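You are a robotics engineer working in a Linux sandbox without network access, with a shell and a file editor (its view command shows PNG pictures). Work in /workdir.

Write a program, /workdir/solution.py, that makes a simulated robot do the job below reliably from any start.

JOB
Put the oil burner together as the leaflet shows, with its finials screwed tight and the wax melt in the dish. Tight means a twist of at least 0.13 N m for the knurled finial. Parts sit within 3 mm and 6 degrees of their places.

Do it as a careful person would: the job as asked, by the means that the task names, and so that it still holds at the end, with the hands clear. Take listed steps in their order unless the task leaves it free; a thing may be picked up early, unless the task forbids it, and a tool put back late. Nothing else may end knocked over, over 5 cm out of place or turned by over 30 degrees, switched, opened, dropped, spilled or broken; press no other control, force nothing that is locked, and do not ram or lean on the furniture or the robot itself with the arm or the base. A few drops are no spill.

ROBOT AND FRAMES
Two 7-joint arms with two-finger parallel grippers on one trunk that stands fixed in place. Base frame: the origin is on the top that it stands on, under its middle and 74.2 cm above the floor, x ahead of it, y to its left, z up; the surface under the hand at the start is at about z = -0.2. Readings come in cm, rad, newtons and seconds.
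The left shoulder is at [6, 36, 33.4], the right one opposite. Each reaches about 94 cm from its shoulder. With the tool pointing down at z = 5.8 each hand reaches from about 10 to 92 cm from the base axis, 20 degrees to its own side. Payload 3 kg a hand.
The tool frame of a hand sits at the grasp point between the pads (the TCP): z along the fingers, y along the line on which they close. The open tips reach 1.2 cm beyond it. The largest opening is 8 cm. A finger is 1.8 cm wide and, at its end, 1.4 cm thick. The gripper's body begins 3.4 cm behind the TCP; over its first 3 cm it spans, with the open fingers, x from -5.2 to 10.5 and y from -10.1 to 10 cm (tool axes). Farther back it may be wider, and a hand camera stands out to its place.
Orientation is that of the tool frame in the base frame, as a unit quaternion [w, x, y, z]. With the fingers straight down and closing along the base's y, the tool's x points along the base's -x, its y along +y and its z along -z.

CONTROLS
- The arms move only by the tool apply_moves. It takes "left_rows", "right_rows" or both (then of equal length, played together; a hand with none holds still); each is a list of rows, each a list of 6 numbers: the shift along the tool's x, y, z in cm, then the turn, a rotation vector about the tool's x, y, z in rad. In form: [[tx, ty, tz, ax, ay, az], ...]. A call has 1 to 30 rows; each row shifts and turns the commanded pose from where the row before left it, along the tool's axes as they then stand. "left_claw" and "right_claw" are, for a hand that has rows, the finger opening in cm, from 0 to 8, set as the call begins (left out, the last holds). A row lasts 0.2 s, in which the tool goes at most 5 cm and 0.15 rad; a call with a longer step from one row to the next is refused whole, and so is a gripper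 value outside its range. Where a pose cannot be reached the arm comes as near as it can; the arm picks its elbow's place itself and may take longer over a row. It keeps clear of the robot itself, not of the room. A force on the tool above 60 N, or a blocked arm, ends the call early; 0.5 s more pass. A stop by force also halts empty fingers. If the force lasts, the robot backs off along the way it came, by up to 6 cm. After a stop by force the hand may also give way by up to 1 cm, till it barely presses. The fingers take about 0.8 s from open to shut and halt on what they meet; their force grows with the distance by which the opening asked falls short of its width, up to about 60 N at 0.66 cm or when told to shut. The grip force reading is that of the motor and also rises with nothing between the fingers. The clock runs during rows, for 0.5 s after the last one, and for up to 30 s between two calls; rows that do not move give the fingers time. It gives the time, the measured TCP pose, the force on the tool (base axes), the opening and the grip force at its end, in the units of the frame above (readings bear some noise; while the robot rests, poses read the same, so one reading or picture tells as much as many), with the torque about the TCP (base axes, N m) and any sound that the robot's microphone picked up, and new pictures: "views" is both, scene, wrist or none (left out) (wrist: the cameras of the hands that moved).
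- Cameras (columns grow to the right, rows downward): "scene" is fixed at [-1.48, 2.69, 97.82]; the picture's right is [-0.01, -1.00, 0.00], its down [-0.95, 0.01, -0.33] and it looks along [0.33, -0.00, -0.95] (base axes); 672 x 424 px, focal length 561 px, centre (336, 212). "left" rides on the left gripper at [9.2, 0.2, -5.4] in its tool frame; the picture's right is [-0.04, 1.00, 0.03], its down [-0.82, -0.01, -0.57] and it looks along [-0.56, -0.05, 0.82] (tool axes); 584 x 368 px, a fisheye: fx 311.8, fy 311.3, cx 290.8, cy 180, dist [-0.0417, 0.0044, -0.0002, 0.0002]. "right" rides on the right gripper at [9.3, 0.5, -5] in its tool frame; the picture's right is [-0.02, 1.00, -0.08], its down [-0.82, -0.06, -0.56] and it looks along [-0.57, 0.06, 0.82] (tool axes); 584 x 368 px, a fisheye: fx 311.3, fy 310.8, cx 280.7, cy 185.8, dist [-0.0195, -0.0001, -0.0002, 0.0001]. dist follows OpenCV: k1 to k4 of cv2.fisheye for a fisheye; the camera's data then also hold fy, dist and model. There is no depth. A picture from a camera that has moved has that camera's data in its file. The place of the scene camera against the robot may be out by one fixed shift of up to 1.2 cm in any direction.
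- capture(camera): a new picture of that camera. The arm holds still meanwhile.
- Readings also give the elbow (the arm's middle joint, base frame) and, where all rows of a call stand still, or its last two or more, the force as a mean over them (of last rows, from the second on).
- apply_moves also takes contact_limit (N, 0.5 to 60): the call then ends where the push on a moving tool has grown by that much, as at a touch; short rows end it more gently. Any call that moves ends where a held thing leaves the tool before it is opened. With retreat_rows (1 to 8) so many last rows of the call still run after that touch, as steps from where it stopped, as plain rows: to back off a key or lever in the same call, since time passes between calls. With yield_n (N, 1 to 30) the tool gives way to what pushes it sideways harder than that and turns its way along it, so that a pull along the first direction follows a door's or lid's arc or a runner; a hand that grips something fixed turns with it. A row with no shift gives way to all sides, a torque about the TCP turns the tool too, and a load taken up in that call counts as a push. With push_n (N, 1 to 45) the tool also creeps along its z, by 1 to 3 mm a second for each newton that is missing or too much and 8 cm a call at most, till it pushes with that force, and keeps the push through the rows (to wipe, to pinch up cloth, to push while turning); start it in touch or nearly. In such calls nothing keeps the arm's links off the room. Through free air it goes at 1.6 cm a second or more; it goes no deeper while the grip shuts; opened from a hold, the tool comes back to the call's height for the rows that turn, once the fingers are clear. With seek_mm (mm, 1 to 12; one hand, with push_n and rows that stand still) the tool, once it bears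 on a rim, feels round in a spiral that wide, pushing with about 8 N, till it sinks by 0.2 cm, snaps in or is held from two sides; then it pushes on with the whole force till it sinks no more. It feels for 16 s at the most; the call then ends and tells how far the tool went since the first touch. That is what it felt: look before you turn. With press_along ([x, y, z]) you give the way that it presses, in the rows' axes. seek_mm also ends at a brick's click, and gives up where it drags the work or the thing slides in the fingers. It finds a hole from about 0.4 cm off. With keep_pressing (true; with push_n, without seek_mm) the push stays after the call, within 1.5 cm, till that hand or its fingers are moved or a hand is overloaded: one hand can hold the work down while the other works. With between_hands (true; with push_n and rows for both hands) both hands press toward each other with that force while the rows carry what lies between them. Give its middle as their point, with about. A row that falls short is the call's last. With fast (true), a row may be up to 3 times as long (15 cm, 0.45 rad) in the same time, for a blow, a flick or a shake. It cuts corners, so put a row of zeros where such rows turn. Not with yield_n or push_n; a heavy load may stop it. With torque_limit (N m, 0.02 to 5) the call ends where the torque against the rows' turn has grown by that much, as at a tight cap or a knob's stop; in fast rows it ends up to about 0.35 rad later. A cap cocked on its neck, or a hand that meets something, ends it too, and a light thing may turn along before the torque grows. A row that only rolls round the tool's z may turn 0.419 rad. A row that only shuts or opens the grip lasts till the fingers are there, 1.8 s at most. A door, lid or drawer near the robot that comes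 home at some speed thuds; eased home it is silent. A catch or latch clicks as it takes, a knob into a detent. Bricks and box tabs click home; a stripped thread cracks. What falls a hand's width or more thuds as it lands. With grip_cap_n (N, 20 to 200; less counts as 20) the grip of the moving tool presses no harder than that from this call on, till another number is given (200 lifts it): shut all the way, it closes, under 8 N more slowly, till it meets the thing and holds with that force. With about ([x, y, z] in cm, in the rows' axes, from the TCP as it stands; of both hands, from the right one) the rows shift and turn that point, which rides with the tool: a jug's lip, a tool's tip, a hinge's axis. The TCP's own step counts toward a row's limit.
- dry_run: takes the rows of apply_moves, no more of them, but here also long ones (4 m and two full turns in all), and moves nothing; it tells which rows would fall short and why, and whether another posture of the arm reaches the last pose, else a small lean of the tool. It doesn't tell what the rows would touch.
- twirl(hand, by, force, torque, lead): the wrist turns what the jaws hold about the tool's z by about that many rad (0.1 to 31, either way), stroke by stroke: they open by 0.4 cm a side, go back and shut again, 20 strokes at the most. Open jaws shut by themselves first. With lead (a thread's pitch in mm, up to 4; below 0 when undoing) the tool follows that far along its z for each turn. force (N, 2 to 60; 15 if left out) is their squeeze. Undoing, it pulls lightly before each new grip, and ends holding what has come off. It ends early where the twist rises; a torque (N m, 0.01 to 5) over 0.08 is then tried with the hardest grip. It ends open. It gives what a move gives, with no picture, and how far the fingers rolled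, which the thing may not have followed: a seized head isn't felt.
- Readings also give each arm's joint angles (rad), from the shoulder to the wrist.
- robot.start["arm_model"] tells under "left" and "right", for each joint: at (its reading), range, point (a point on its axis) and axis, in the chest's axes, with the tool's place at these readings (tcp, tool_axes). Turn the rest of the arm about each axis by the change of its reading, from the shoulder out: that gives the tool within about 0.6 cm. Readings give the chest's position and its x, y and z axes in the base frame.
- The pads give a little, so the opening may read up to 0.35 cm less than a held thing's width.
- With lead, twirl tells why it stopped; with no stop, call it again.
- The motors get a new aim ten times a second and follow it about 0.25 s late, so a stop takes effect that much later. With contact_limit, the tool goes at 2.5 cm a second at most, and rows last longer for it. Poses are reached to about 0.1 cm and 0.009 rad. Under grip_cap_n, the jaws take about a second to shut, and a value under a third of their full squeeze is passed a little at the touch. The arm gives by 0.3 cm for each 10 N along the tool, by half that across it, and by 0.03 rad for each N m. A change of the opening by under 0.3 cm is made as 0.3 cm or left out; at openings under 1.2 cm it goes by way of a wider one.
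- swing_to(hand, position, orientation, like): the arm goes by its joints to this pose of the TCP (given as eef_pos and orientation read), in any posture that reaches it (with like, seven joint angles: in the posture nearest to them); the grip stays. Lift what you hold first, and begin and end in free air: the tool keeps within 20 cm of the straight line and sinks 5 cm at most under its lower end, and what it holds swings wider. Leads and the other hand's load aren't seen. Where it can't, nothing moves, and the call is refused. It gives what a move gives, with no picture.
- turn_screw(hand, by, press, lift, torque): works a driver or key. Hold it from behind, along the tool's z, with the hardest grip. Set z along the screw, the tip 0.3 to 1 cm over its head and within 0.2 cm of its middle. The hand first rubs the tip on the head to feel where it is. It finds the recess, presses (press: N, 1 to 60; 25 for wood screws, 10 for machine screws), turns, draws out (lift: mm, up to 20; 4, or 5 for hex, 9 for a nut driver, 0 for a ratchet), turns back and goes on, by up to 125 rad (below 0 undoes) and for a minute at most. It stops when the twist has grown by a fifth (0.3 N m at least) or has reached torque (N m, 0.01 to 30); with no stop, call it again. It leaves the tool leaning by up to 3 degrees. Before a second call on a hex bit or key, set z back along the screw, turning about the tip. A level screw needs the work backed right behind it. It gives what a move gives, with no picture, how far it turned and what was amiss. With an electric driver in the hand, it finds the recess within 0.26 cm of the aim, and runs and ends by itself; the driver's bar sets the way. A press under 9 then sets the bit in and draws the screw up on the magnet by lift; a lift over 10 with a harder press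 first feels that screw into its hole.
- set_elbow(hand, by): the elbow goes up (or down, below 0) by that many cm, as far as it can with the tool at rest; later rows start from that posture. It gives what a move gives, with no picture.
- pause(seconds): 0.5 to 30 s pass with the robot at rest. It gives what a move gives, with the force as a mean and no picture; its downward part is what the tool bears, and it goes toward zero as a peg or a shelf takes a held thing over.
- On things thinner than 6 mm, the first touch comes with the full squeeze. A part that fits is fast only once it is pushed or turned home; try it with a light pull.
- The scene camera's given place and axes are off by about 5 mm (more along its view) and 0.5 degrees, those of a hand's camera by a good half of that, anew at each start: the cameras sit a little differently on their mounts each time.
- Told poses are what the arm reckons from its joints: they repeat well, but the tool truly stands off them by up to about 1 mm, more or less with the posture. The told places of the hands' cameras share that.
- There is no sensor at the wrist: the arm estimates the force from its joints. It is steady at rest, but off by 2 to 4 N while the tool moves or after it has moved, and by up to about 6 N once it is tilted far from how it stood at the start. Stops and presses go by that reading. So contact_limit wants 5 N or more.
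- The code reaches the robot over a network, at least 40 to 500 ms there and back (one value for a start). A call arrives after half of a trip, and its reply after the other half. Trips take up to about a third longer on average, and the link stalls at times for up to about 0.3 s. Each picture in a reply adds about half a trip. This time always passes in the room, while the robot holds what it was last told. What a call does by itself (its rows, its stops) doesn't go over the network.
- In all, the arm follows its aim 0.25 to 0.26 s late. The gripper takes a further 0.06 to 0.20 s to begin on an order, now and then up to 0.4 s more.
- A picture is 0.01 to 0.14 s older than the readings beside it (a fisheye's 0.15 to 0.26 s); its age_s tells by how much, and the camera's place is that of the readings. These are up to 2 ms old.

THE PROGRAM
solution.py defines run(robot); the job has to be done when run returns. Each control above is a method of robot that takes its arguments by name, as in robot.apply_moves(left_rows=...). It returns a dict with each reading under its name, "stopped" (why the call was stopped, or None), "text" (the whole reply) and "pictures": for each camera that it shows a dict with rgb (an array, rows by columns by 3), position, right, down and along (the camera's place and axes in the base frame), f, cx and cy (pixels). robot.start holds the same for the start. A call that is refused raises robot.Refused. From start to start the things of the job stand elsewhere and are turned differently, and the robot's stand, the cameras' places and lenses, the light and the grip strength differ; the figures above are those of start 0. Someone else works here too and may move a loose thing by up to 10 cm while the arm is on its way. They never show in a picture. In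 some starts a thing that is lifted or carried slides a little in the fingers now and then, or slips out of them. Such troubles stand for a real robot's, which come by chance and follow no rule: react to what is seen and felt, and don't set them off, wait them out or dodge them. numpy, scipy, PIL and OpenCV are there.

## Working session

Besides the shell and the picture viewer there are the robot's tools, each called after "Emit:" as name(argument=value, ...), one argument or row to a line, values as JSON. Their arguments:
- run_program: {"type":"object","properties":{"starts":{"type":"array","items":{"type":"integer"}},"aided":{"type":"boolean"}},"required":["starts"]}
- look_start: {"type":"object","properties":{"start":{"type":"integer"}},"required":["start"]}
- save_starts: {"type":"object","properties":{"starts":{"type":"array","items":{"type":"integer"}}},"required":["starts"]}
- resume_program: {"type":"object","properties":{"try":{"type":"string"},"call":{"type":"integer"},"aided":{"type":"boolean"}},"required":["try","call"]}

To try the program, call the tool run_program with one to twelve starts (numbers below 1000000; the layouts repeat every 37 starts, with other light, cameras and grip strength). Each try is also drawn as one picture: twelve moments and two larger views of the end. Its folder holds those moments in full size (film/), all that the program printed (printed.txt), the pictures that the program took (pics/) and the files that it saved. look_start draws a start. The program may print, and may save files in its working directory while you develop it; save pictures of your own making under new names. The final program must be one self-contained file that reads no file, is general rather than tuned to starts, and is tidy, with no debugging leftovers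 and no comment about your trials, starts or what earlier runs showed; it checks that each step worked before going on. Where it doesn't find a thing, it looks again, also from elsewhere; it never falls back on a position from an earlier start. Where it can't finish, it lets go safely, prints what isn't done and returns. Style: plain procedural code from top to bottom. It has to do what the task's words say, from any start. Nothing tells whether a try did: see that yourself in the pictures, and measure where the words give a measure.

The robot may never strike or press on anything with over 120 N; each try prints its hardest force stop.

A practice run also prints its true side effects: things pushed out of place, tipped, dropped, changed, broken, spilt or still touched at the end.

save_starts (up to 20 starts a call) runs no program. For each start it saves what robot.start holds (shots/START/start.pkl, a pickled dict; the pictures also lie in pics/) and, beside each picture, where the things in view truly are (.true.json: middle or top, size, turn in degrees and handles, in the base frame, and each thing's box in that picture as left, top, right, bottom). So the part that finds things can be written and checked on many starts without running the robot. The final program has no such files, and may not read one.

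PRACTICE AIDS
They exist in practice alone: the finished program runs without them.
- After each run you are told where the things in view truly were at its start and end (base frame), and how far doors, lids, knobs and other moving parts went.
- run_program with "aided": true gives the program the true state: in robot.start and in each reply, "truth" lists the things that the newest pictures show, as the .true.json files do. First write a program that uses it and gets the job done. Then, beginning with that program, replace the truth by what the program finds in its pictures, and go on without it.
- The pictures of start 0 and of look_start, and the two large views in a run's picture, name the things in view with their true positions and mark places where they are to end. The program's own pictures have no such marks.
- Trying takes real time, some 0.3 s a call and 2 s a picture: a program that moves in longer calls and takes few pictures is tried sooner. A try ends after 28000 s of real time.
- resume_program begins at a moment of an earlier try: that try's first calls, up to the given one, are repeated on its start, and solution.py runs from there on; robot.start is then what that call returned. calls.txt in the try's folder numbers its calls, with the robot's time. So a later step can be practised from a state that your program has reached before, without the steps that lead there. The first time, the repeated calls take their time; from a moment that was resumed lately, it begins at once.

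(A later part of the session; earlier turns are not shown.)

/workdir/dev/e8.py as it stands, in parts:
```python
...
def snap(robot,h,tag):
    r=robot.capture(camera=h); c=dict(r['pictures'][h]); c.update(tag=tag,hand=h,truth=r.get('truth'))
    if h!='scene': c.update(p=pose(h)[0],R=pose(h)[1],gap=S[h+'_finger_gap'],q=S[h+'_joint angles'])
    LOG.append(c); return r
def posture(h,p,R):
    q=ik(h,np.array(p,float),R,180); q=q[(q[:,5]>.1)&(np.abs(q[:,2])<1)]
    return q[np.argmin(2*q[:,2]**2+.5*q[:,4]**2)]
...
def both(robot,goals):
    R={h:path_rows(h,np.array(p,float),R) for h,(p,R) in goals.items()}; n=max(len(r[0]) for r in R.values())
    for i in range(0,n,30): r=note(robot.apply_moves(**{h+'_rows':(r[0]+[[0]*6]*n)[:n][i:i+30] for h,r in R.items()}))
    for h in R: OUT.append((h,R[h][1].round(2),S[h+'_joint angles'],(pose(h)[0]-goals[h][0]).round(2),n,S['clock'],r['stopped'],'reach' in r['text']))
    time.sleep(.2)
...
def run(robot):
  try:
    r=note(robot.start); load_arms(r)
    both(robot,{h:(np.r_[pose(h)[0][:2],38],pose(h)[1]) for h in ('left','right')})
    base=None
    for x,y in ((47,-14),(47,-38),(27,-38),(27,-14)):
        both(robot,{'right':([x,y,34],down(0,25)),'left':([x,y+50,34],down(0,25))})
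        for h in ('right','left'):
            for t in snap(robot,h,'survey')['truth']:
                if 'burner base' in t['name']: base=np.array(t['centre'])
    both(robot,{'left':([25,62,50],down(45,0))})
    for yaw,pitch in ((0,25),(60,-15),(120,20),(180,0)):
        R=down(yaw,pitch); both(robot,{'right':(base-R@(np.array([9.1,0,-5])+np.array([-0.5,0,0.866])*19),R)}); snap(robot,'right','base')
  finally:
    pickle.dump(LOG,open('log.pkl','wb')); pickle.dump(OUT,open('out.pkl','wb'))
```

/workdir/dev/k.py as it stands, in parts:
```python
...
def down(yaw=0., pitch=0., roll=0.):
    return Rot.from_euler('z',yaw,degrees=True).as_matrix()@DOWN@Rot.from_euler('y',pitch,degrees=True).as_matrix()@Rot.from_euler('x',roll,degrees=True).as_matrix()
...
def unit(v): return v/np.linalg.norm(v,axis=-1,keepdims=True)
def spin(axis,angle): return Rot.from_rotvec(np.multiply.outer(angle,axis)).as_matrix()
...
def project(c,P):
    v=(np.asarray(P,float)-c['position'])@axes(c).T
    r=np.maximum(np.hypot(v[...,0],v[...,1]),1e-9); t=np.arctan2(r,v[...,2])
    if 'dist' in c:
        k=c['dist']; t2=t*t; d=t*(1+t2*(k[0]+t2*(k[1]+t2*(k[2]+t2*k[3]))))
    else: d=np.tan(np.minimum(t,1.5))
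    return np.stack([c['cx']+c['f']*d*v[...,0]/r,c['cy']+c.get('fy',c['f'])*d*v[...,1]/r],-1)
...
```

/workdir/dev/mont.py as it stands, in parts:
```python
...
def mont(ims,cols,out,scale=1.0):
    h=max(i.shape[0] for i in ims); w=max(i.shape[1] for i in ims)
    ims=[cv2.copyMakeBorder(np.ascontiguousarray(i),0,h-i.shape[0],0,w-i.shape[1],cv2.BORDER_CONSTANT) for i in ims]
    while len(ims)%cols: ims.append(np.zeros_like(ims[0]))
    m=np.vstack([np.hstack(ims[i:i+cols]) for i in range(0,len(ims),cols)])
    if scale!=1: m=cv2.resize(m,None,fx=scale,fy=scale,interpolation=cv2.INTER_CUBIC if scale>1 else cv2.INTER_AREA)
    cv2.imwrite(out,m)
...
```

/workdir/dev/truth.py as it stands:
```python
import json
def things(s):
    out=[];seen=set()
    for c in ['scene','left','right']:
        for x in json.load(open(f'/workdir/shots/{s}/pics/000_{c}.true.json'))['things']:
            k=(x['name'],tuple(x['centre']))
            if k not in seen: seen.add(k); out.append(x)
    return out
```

Emit:
run_program(
  starts=[1,2,4,10,16,17],
  aided=true,
)

```text
start 1: the program crashed; ended at 14 s after 14 calls; force stops 0; side effects: none; picture: runs/011_start1/film.png
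truly, at the start (base frame, cm): candle cup middle [8.1, -15.8, -0.1], turned 144.0 degrees; pink tea light middle [23.3, -29.6, 0.7], turned 18.0 degrees; glass wind shield middle [31.9, -28.2, 2.5], turned -143.0 degrees; brass dish ring middle [34.9, 10.4, 1.0], turned 89.0 degrees; wooden column middle [23.2, 4.5, 3.4], turned -124.0 degrees; wooden column middle [23.8, 11.0, 3.4], turned -33.0 degrees; wooden column middle [23.4, 16.3, 3.4], turned -1.0 degrees; ceramic dish middle [17.7, -46.5, 0.0], turned 93.0 degrees; lavender wax melt middle [40.1, -14.5, 0.8], turned 94.0 degrees; knurled finial middle [41.6, -31.2, 0.9], turned -36.0 degrees; knurled finial middle [36.1, -16.8, 0.9], turned -153.0 degrees; knurled finial middle [32.7, -43.2, 0.1], turned 41.0 degrees; sealed water bottle middle [51.9, -51.3, 9.8], turned -22.0 degrees; spray bottle trigger middle [77.4, 39.6, 32.6], turned to -0.0 degrees (shut 0.0, open 20.0); oil burner leaflet middle [57.7, -7.8, 12.3], turned -93.0 degrees; spray bottle middle [80.4, 37.5, 23.6], turned -34.0 degrees
truly, at the end (base frame, cm): candle cup middle [8.1, -15.8, -0.1], turned 144.0 degrees; pink tea light middle [23.3, -29.6, 0.7], turned 18.0 degrees; glass wind shield middle [31.9, -28.2, 2.5], turned -143.0 degrees; brass dish ring middle [34.9, 10.4, 1.0], turned 89.0 degrees; wooden column middle [23.2, 4.5, 3.4], turned -124.0 degrees; wooden column middle [23.8, 11.0, 3.4], turned -33.0 degrees; wooden column middle [23.4, 16.3, 3.4], turned -1.0 degrees; ceramic dish middle [17.7, -46.5, 0.0], turned 93.0 degrees; lavender wax melt middle [40.1, -14.5, 0.8], turned 94.0 degrees; knurled finial middle [41.6, -31.2, 0.9], turned -36.0 degrees; knurled finial middle [36.1, -16.8, 0.9], turned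 -153.0 degrees; knurled finial middle [32.7, -43.2, 0.1], turned 41.0 degrees; marble burner base middle [27.3, -8.0, 4.8], turned -88.0 degrees; green work board middle [30.6, -7.9, 0.1], turned -88.0 degrees; oil burner leaflet middle [57.7, -7.8, 12.3], turned -93.0 degrees
truly, parts that move: spray bottle trigger turns from 0 (shut) to 20 (open) degrees: -0 at the start, -0 to -0 on the way, -0 at the end
Traceback (most recent call last):
  File "solution.py", line 133, in run
    R=down(yaw,pitch); both(robot,{'right':(base-R@(np.array([9.1,0,-5])+np.array([-0.5,0,0.866])*19),R)}); snap(robot,'right','base')
                       ~~~~^^^^^^^^^^^^^^^^^^^^^^^^^^^^^^^^^^^^^^^^^^^^^^^^^^^^^^^^^^^^^^^^^^^^^^^^^^^^^^^
  File "solution.py", line 116, in both
    R={h:path_rows(h,np.array(p,float),R) for h,(p,R) in goals.items()}; n=max(len(r[0]) for r in R.values())
         ~~~~~~~~~^^^^^^^^^^^^^^^^^^^^^^^
  File "solution.py", line 109, in path_rows
    p,R=pose(h); q0=np.array(S[h+'_joint angles']); q1=posture(h,p1,R1); t=np.linspace(0,1,201)
                                                       ~~~~~~~^^^^^^^^^
  File "solution.py", line 107, in posture
    return q[np.argmin(2*q[:,2]**2+.5*q[:,4]**2)]
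             ~~~~~~~~~^^^^^^^^^^^^^^^^^^^^^^^^^^
ValueError: attempt to get argmin of an empty sequence

start 2: the program ran to its end; ended at 26 s after 22 calls; force stops 0; side effects: none; picture: runs/011_start2/film.png
truly, at the start (base frame, cm): candle cup middle [14.2, 7.4, 0.3], turned -7.0 degrees; pink tea light middle [17.6, -21.8, 0.9], turned 152.0 degrees; glass wind shield middle [41.1, 7.3, 3.0], turned 22.0 degrees; brass dish ring middle [36.3, 19.7, 1.5], turned 88.0 degrees; wooden column middle [24.2, 14.9, 4.0], turned -121.0 degrees; wooden column middle [25.0, 19.0, 4.0], turned -88.0 degrees; wooden column middle [26.1, 25.0, 4.0], turned -34.0 degrees; ceramic dish middle [31.8, -13.4, 1.3], turned 70.0 degrees; lavender wax melt middle [40.7, -27.1, 1.2], turned -131.0 degrees; knurled finial middle [38.2, -36.1, 0.5], turned -88.0 degrees; knurled finial middle [31.0, -37.2, 0.5], turned -59.0 degrees; knurled finial middle [21.1, -28.3, 1.4], turned 133.0 degrees; blue t-shirt middle [43.0, 47.0, 2.2], its own corners (two of the hem, then the upper outer ends) [[36.7, 48.8, -0.4], [39.5, 40.1, -0.4], [42.5, 37.4, -0.5], [38.6, 55.3, -0.5]], the middle of its top edge [53.0, 44.9, -0.4], 20% lying open; oil burner leaflet middle [58.4, 3.8, 12.7], turned -87.0 degrees; clothes peg middle [85.7, -24.7, 10.9], turned 111.0 degrees; clothes peg jaw middle [86.6, -24.5, 10.9], turned to -0.0 degrees (shut 0.0, open 21.0)
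truly, at the end (base frame, cm): candle cup middle [14.2, 7.4, 0.3], turned -7.0 degrees; pink tea light middle [17.6, -21.8, 0.9], turned 152.0 degrees; glass wind shield middle [41.1, 7.3, 3.0], turned 22.0 degrees; brass dish ring middle [36.3, 19.7, 1.5], turned 88.0 degrees; wooden column middle [24.2, 14.9, 4.0], turned -121.0 degrees; wooden column middle [25.0, 19.0, 4.0], turned -88.0 degrees; wooden column middle [26.1, 25.0, 4.0], turned -34.0 degrees; ceramic dish middle [31.8, -13.4, 1.3], turned 70.0 degrees; lavender wax melt middle [40.7, -27.1, 1.2], turned -131.0 degrees; knurled finial middle [38.2, -36.1, 0.5], turned -88.0 degrees; knurled finial middle [31.0, -37.2, 0.5], turned -59.0 degrees; knurled finial middle [21.1, -28.3, 1.4], turned 133.0 degrees; marble burner base middle [27.8, 0.2, 5.5], turned -90.0 degrees; green work board middle [31.2, 0.2, 0.5], turned -90.0 degrees; oil burner leaflet middle [58.4, 3.8, 12.7], turned -87.0 degrees
truly, parts that move: clothes peg jaw turns from 0 (shut) to 21 (open) degrees: -0 at the start, -0 to -0 on the way, -0 at the end; spray bottle trigger turns from 0 (shut) to 20 (open) degrees: -0 at the start, -0 to -0 on the way, -0 at the end

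start 4: the program ran to its end; ended at 24 s after 22 calls; force stops 0; side effects: none; picture: runs/011_start4/film.png
truly, at the start (base frame, cm): candle cup middle [20.7, -9.1, 1.7], turned -164.0 degrees; pink tea light middle [14.7, -0.4, 0.8], turned 97.0 degrees; glass wind shield middle [35.5, -29.6, 2.6], turned -141.0 degrees; brass dish ring middle [34.4, 26.5, 2.0], turned -85.0 degrees; wooden column middle [23.1, 21.4, 4.4], turned -137.0 degrees; wooden column middle [25.0, 23.6, 4.4], turned 118.0 degrees; wooden column middle [22.5, 32.1, 4.4], turned 98.0 degrees; ceramic dish middle [19.4, -32.5, 1.0], turned -125.0 degrees; lavender wax melt middle [42.3, 7.2, 1.7], turned 7.0 degrees; knurled finial middle [15.4, -18.7, 1.0], turned -70.0 degrees; knurled finial middle [42.7, -7.2, 1.9], turned 113.0 degrees; knurled finial middle [52.2, -13.5, 1.0], turned -171.0 degrees; oil burner leaflet middle [58.5, 12.0, 13.3], turned -85.0 degrees; light bulb middle [61.7, -19.0, 5.2], turned -177.0 degrees; blue t-shirt middle [40.3, 55.0, 2.8], its own corners (two of the hem, then the upper outer ends) [[33.9, 56.5, 0.2], [37.2, 47.9, 0.2], [40.3, 45.3, 0.1], [35.5, 63.0, 0.1]], the middle of its top edge [50.4, 53.4, 0.2], 20% lying open; clothes peg middle [94.6, -11.8, 11.5], turned 121.0 degrees
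truly, at the end (base frame, cm): candle cup middle [20.7, -9.1, 1.7], turned -164.0 degrees; pink tea light middle [14.7, -0.4, 0.8], turned 97.0 degrees; glass wind shield middle [35.5, -29.6, 2.6], turned -141.0 degrees; brass dish ring middle [34.4, 26.5, 2.0], turned -85.0 degrees; wooden column middle [23.1, 21.4, 4.4], turned -137.0 degrees; wooden column middle [25.0, 23.6, 4.4], turned 118.0 degrees; wooden column middle [22.5, 32.1, 4.4], turned 98.0 degrees; ceramic dish middle [19.4, -32.5, 1.0], turned -125.0 degrees; lavender wax melt middle [42.3, 7.2, 1.7], turned 7.0 degrees; knurled finial middle [15.4, -18.7, 1.0], turned -70.0 degrees; knurled finial middle [42.7, -7.2, 1.9], turned 113.0 degrees; knurled finial middle [52.2, -13.5, 1.0], turned -171.0 degrees; marble burner base middle [27.7, 7.4, 5.8], turned -87.0 degrees; green work board middle [31.0, 7.6, 1.1], turned -87.0 degrees; oil burner leaflet middle [58.5, 12.0, 13.3], turned -85.0 degrees; light bulb middle [61.7, -19.0, 5.2], turned -177.0 degrees

start 10: the program ran to its end; ended at 26 s after 22 calls; force stops 0; side effects: none; picture: runs/011_start10/film.png
truly, at the start (base frame, cm): candle cup middle [14.9, 6.6, 0.7], turned -163.0 degrees; pink tea light middle [19.5, -18.0, 1.1], turned 157.0 degrees; glass wind shield middle [31.4, -8.7, 2.9], turned 64.0 degrees; brass dish ring middle [33.2, 23.2, 1.4], turned -87.0 degrees; wooden column middle [21.3, 16.8, 3.9], turned 137.0 degrees; wooden column middle [19.3, 23.3, 3.9], turned 164.0 degrees; wooden column middle [19.5, 27.9, 3.9], turned -112.0 degrees; ceramic dish middle [40.8, -28.0, 0.9], turned -176.0 degrees; lavender wax melt middle [24.1, -35.4, 0.2], turned 169.0 degrees; knurled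 finial middle [38.8, -3.0, 1.3], turned 103.0 degrees; knurled finial middle [41.3, -21.7, 1.3], turned -43.0 degrees; knurled finial middle [39.2, -6.3, 1.3], turned -4.0 degrees; oil burner leaflet middle [55.3, 4.4, 12.6], turned -92.0 degrees; blue t-shirt middle [39.9, 50.6, 2.1], its own corners (two of the hem, then the upper outer ends) [[33.6, 52.3, -0.5], [36.6, 43.6, -0.5], [39.6, 40.9, -0.6], [35.5, 58.8, -0.6]], the middle of its top edge [49.9, 48.6, -0.5], 20% lying open; spray bottle trigger middle [62.3, -29.9, 21.9], turned to -0.0 degrees (shut 0.0, open 20.0); green work board middle [28.9, 3.6, 0.5], turned -89.0 degrees
truly, at the end (base frame, cm): candle cup middle [14.9, 6.6, 0.7], turned -163.0 degrees; pink tea light middle [19.5, -18.0, 1.1], turned 157.0 degrees; glass wind shield middle [31.4, -8.7, 2.9], turned 64.0 degrees; brass dish ring middle [33.2, 23.2, 1.4], turned -87.0 degrees; wooden column middle [21.3, 16.8, 3.9], turned 137.0 degrees; wooden column middle [19.3, 23.3, 3.9], turned 164.0 degrees; wooden column middle [19.5, 27.9, 3.9], turned -112.0 degrees; ceramic dish middle [40.8, -28.0, 0.9], turned -176.0 degrees; lavender wax melt middle [24.1, -35.4, 0.2], turned 169.0 degrees; knurled finial middle [38.8, -3.0, 1.3], turned 103.0 degrees; knurled finial middle [41.3, -21.7, 1.3], turned -43.0 degrees; knurled finial middle [39.2, -6.3, 1.3], turned -4.0 degrees; marble burner base middle [25.4, 3.5, 5.4], turned -89.0 degrees; green work board middle [28.9, 3.6, 0.5], turned -89.0 degrees; oil burner leaflet middle [55.3, 4.4, 12.6], turned -92.0 degrees
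truly, parts that move: spray bottle trigger turns from 0 (shut) to 20 (open) degrees: -0 at the start, -0 to -0 on the way, -0 at the end

start 16: the program crashed; ended at 20 s after 16 calls; force stops 0; side effects: none; picture: runs/011_start16/film.png
truly, at the start (base frame, cm): pink tea light middle [26.5, -22.2, 1.6], turned 63.0 degrees; glass wind shield middle [42.2, -21.5, 3.4], turned 44.0 degrees; brass dish ring middle [36.9, 10.1, 1.9], turned 82.0 degrees; wooden column middle [24.2, 4.8, 4.4], turned 72.0 degrees; wooden column middle [25.6, 8.1, 4.4], turned 160.0 degrees; wooden column middle [25.3, 14.2, 4.4], turned 156.0 degrees; ceramic dish middle [49.1, -36.7, 0.9], turned 104.0 degrees; lavender wax melt middle [29.8, -46.1, 0.8], turned -179.0 degrees; knurled finial middle [45.9, -10.1, 0.8], turned 70.0 degrees; knurled finial middle [38.4, -41.4, 0.8], turned 139.0 degrees; knurled finial middle [36.8, -2.4, 1.8], turned -47.0 degrees; oil burner leaflet middle [58.5, -9.6, 13.2], turned -95.0 degrees; spray bottle middle [80.6, 27.5, 24.4], turned -69.0 degrees; clothes peg middle [88.7, -29.4, 11.4], turned 119.0 degrees; clothes peg jaw middle [89.6, -29.0, 11.4], turned to -0.0 degrees (shut 0.0, open 21.0); clothes peg jaw middle [86.2, -38.2, 11.4], turned to -0.0 degrees (shut 0.0, open 21.0)
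truly, at the end (base frame, cm): candle cup middle [14.1, -0.4, 0.8], turned 26.0 degrees; pink tea light middle [26.5, -22.2, 1.6], turned 63.0 degrees; glass wind shield middle [42.2, -21.5, 3.4], turned 44.0 degrees; brass dish ring middle [36.9, 10.1, 1.9], turned 82.0 degrees; wooden column middle [24.2, 4.8, 4.4], turned 72.0 degrees; wooden column middle [25.6, 8.1, 4.4], turned 160.0 degrees; wooden column middle [25.3, 14.2, 4.4], turned 156.0 degrees; ceramic dish middle [49.1, -36.7, 0.9], turned 104.0 degrees; lavender wax melt middle [29.8, -46.1, 0.8], turned -179.0 degrees; knurled finial middle [45.9, -10.1, 0.8], turned 70.0 degrees; knurled finial middle [38.4, -41.4, 0.8], turned 139.0 degrees; knurled finial middle [36.8, -2.4, 1.8], turned -47.0 degrees; marble burner base middle [27.2, -8.4, 5.8], turned -94.0 degrees; green work board middle [30.5, -8.6, 1.0], turned -94.0 degrees; oil burner leaflet middle [58.5, -9.6, 13.2], turned -95.0 degrees
truly, parts that move: clothes peg jaw turns from 0 (shut) to 21 (open) degrees: -0 at the start, -0 to -0 on the way, -0 at the end; clothes peg jaw turns from 0 (shut) to 21 (open) degrees: -0 at the start, -0 to -0 on the way, -0 at the end; clothes peg jaw turns from 0 (shut) to 21 (open) degrees: -0 at the start, -0 to -0 on the way, -0 at the end
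Traceback (most recent call last):
  File "solution.py", line 133, in run
    R=down(yaw,pitch); both(robot,{'right':(base-R@(np.array([9.1,0,-5])+np.array([-0.5,0,0.866])*19),R)}); snap(robot,'right','base')
                       ~~~~^^^^^^^^^^^^^^^^^^^^^^^^^^^^^^^^^^^^^^^^^^^^^^^^^^^^^^^^^^^^^^^^^^^^^^^^^^^^^^^
  File "solution.py", line 116, in both
    R={h:path_rows(h,np.array(p,float),R) for h,(p,R) in goals.items()}; n=max(len(r[0]) for r in R.values())
         ~~~~~~~~~^^^^^^^^^^^^^^^^^^^^^^^
  File "solution.py", line 109, in path_rows
    p,R=pose(h); q0=np.array(S[h+'_joint angles']); q1=posture(h,p1,R1); t=np.linspace(0,1,201)
                                                       ~~~~~~~^^^^^^^^^
  File "solution.py", line 107, in posture
    return q[np.argmin(2*q[:,2]**2+.5*q[:,4]**2)]
             ~~~~~~~~~^^^^^^^^^^^^^^^^^^^^^^^^^^
ValueError: attempt to get argmin of an empty sequence

start 17: the program ran to its end; ended at 27 s after 22 calls; force stops 0; side effects: none; picture: runs/011_start17/film.png
truly, at the start (base frame, cm): candle cup middle [12.0, 8.6, 0.7], turned 92.0 degrees; pink tea light middle [19.7, -7.8, 1.3], turned 78.0 degrees; glass wind shield middle [47.9, -22.8, 2.4], turned -28.0 degrees; brass dish ring middle [35.9, 34.2, 1.8], turned -109.0 degrees; wooden column middle [24.2, 27.3, 4.2], turned 74.0 degrees; wooden column middle [23.3, 33.7, 4.2], turned -142.0 degrees; wooden column middle [22.1, 36.8, 4.2], turned 141.0 degrees; ceramic dish middle [32.5, -10.9, 1.7], turned -123.0 degrees; lavender wax melt middle [37.0, -22.5, 0.7], turned -2.0 degrees; knurled finial middle [18.4, -22.0, 0.9], turned 74.0 degrees; knurled finial middle [33.2, 2.7, 1.7], turned 35.0 degrees; knurled finial middle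 [38.4, 7.6, 1.7], turned 88.0 degrees; deodorant can middle [23.6, 58.9, 8.2], turned 65.0 degrees; blue t-shirt middle [41.4, 62.4, 2.7], its own corners (two of the hem, then the upper outer ends) [[35.0, 63.9, 0.1], [38.2, 55.3, 0.1], [41.3, 52.7, 0.0], [36.6, 70.4, 0.0]], the middle of its top edge [51.4, 60.7, 0.1], 20% lying open; oil burner leaflet middle [56.0, 19.1, 13.2], turned -91.0 degrees; cleanser dispenser middle [62.0, -17.3, 8.8], turned 36.0 degrees
truly, at the end (base frame, cm): candle cup middle [12.0, 8.6, 0.7], turned 92.0 degrees; pink tea light middle [19.7, -7.8, 1.3], turned 78.0 degrees; glass wind shield middle [47.9, -22.8, 2.4], turned -28.0 degrees; brass dish ring middle [35.9, 34.2, 1.8], turned -109.0 degrees; wooden column middle [24.2, 27.3, 4.2], turned 74.0 degrees; wooden column middle [23.3, 33.7, 4.2], turned -142.0 degrees; wooden column middle [22.1, 36.8, 4.2], turned 141.0 degrees; ceramic dish middle [32.5, -10.9, 1.7], turned -123.0 degrees; lavender wax melt middle [37.0, -22.5, 0.7], turned -2.0 degrees; knurled finial middle [18.4, -22.0, 0.9], turned 74.0 degrees; knurled finial middle [33.2, 2.7, 1.7], turned 35.0 degrees; knurled finial middle [38.4, 7.6, 1.7], turned 88.0 degrees; marble burner base middle [28.4, 14.9, 5.6], turned -88.0 degrees; green work board middle [31.7, 15.1, 1.0], turned -88.0 degrees; oil burner leaflet middle [56.0, 19.1, 13.2], turned -91.0 degrees; deodorant can middle [23.6, 58.9, 8.2], turned 65.0 degrees
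```

```bash
cd /workdir; d=$(ls -d runs/* | tail -1); python3 -c "
import pickle
for o in pickle.load(open('$d/out.pkl','rb')):
    if o[0]=='right': print(*o)"; python3 dev/mont.py 11 3 1 :
```

```text
right [ 0.55  0.27 -0.04  1.58  0.01  1.29  0.51] [0.454, 0.276, 0.072, 1.581, -0.019, 1.285, 0.529] [ 0.02  0.07 -0.01] 3 1.2 None False
right [ 1.26 -0.01 -0.84  2.02  0.17  1.53  0.38] [0.377, -0.01, 0.04, 2.019, 0.173, 1.534, 0.374] [-0.02 -0.07  0.09] 5 2.9 None False
right [-0.02 -0.14 -0.02  2.17 -0.02  1.55 -0.03] [0.147, -0.141, -0.178, 2.162, -0.038, 1.56, -0.014] [ 0.03 -0.06  0.  ] 6 5.1 None False
right [-0.07 -0.81  0.    2.71 -0.03  1.67 -0.07] [0.113, -0.819, -0.148, 2.709, -0.098, 1.682, 0.047] [0.   0.09 0.03] 5 7.8 None False
right [ 0.64 -0.55  0.    2.56  0.26  1.49  0.57] [0.374, -0.567, 0.236, 2.55, 0.351, 1.534, 0.471] [-0.01  0.03  0.04] 6 10.3 None False
right [0.87 0.27 0.06 2.17 0.39 1.02 0.67] [0.513, 0.288, 0.424, 2.168, 0.274, 0.995, 0.75] [-0.01  0.06  0.12] 7 15.2 None False
right [ 1.07 -0.04  0.03  2.72 -0.07  0.2   0.13] [0.607, -0.044, 0.513, 2.73, 0.003, 0.18, 0.072] [-0.01 -0.02 -0.09] 10 18.0 None False
right [ 1.25  0.24 -0.01  2.19 -0.31  0.97 -0.64] [0.712, 0.283, 0.543, 2.173, -0.469, 1.031, -0.532] [0.11 0.07 0.01] 10 20.9 None False
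right [ 1.18  0.08 -0.08  2.44  0.01  0.63 -2.05] [0.374, 0.105, 0.719, 2.438, -0.127, 0.625, -1.948] [-0.03 -0.02 -0.03] 9 23.6 None False
```

View /workdir/v/a.png

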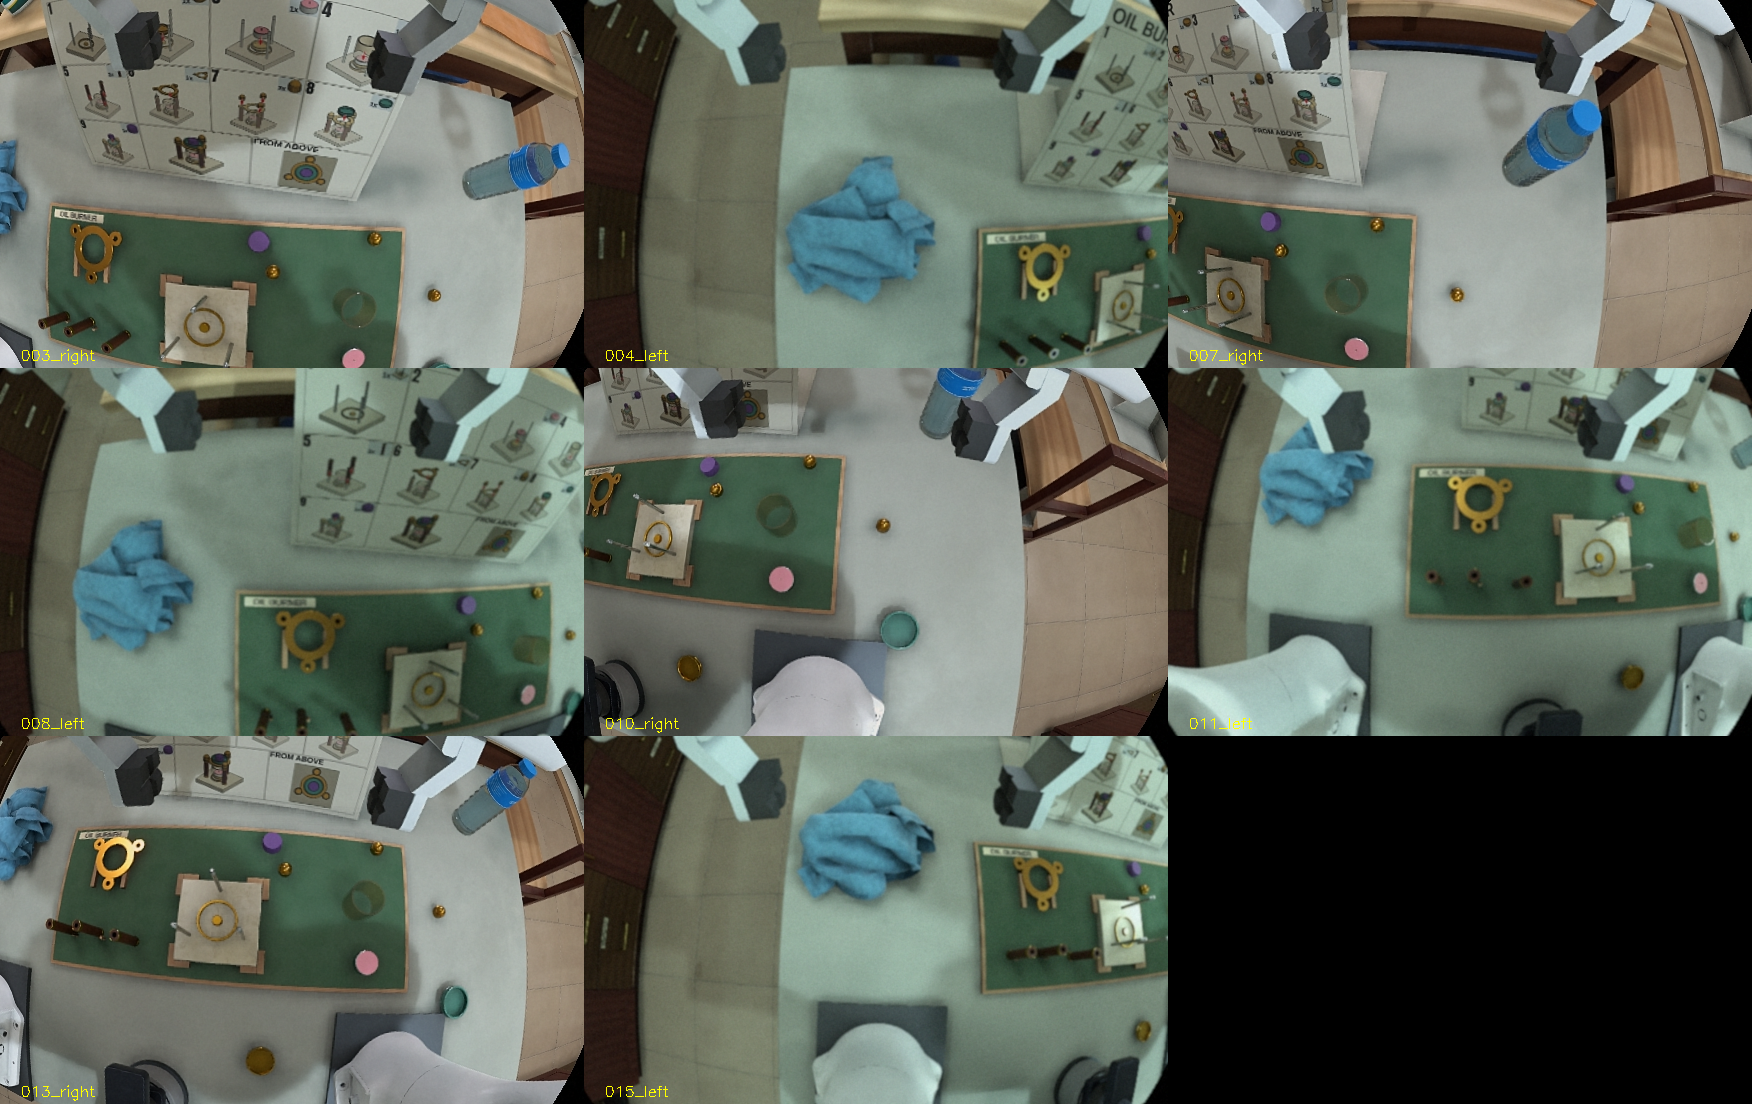

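```bash
cd /workdir
python3 - <<'E'
s=open('dev/e8.py').read()
s=s.replace("both(robot,{'left':([25,62,50],down(45,0))})","both(robot,{'left':([35,62,48],down(30,0))})")
s=s.replace("""        R=down(yaw,pitch); both(robot,{'right':(base-R@(np.array([9.1,0,-5])+np.array([-0.5,0,0.866])*19),R)}); snap(robot,'right','base')
""","""        look(robot,base,yaw,pitch,19,'base')
    T={}
    for c in LOG:
        for t in c['truth']:
            n=t['name'].split()[-1]
            if n in ('cup','light','shield','ring','column','dish','melt','finial'): T[(n,tuple(np.round(t['centre'])))]=(n,np.array(t['centre']))
    done=set()
    for n,p in sorted(T.values(),key=lambda t:-t[1][1]):
        if n=='column' and n in done: continue
        done.add(n)
        for yaw in ((0,60) if p[0]>30 else (110,170)): look(robot,p,yaw,0,21 if p[1]>base[1]-17 else 17,n)
""")
s=s.replace("OUT=[]","""OUT=[]
def look(robot,t,yaw,pitch,d,tag):
    for dp in (0,10,-10,20,-20,30,-30,40,-40):
        R=down(yaw,pitch+dp); p=t-R@(np.array([9.1,0,-5])+np.array([-0.55,0,0.835])*d)
        if p[2]<8 or (p+R@[10.5,0,-6.3])[2]<12: continue
        try: posture('right',p,R)
        except ValueError: continue
        both(robot,{'right':(p,R)}); snap(robot,'right',tag); return
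""")
open('dev/e8.py','w').write(s)
E
cat dev/k.py dev/e8.py > solution.py; cd dev; python3 - <<'E'
from k import *
from truth import things
from mont import mont
ims=[]
for s in range(37):
    t=[x for x in things(s) if 'leaflet' in x['name']]
    if not t: continue
    t=t[0]; R=spin(np.array([0,0,1.]),np.radians(t['yaw']+90)); o=np.r_[t['centre'][:2],t['foot_top_z'][0]]-R[:,0]*9.65
    up=R[:,0]*np.sin(.47)+R[:,2]*np.cos(.47); n=np.cross(up,R[:,1])
    P=o+np.linspace(29.7,0,180)[:,None,None]*up+np.linspace(21,-21,254)[None,:,None]*R[:,1]
    best=None
    for c in pickle.load(open(f'../shots/{s}/start.pkl','rb'))['pictures'].values():
        uv=project(c,P).astype(np.float32); H,W=c['rgb'].shape[:2]
        sc=((uv>0).all(-1)&(uv[...,0]<W)&(uv[...,1]<H)).mean()**2*(unit(c['position']-t['centre'])@n)*c['f']/np.linalg.norm(c['position']-t['centre'])**.7
        if best is None or sc>best[0]: best=sc,cv2.remap(c['rgb'],uv[...,0],uv[...,1],cv2.INTER_CUBIC)
    im=best[1][:,:,::-1].astype(float); ims.append(np.clip(im*190/np.median(im.reshape(-1,3),0).clip(40),0,255).astype(np.uint8))
mont(ims,7,'../v/a.png')
E
```

```text
(no output)
```

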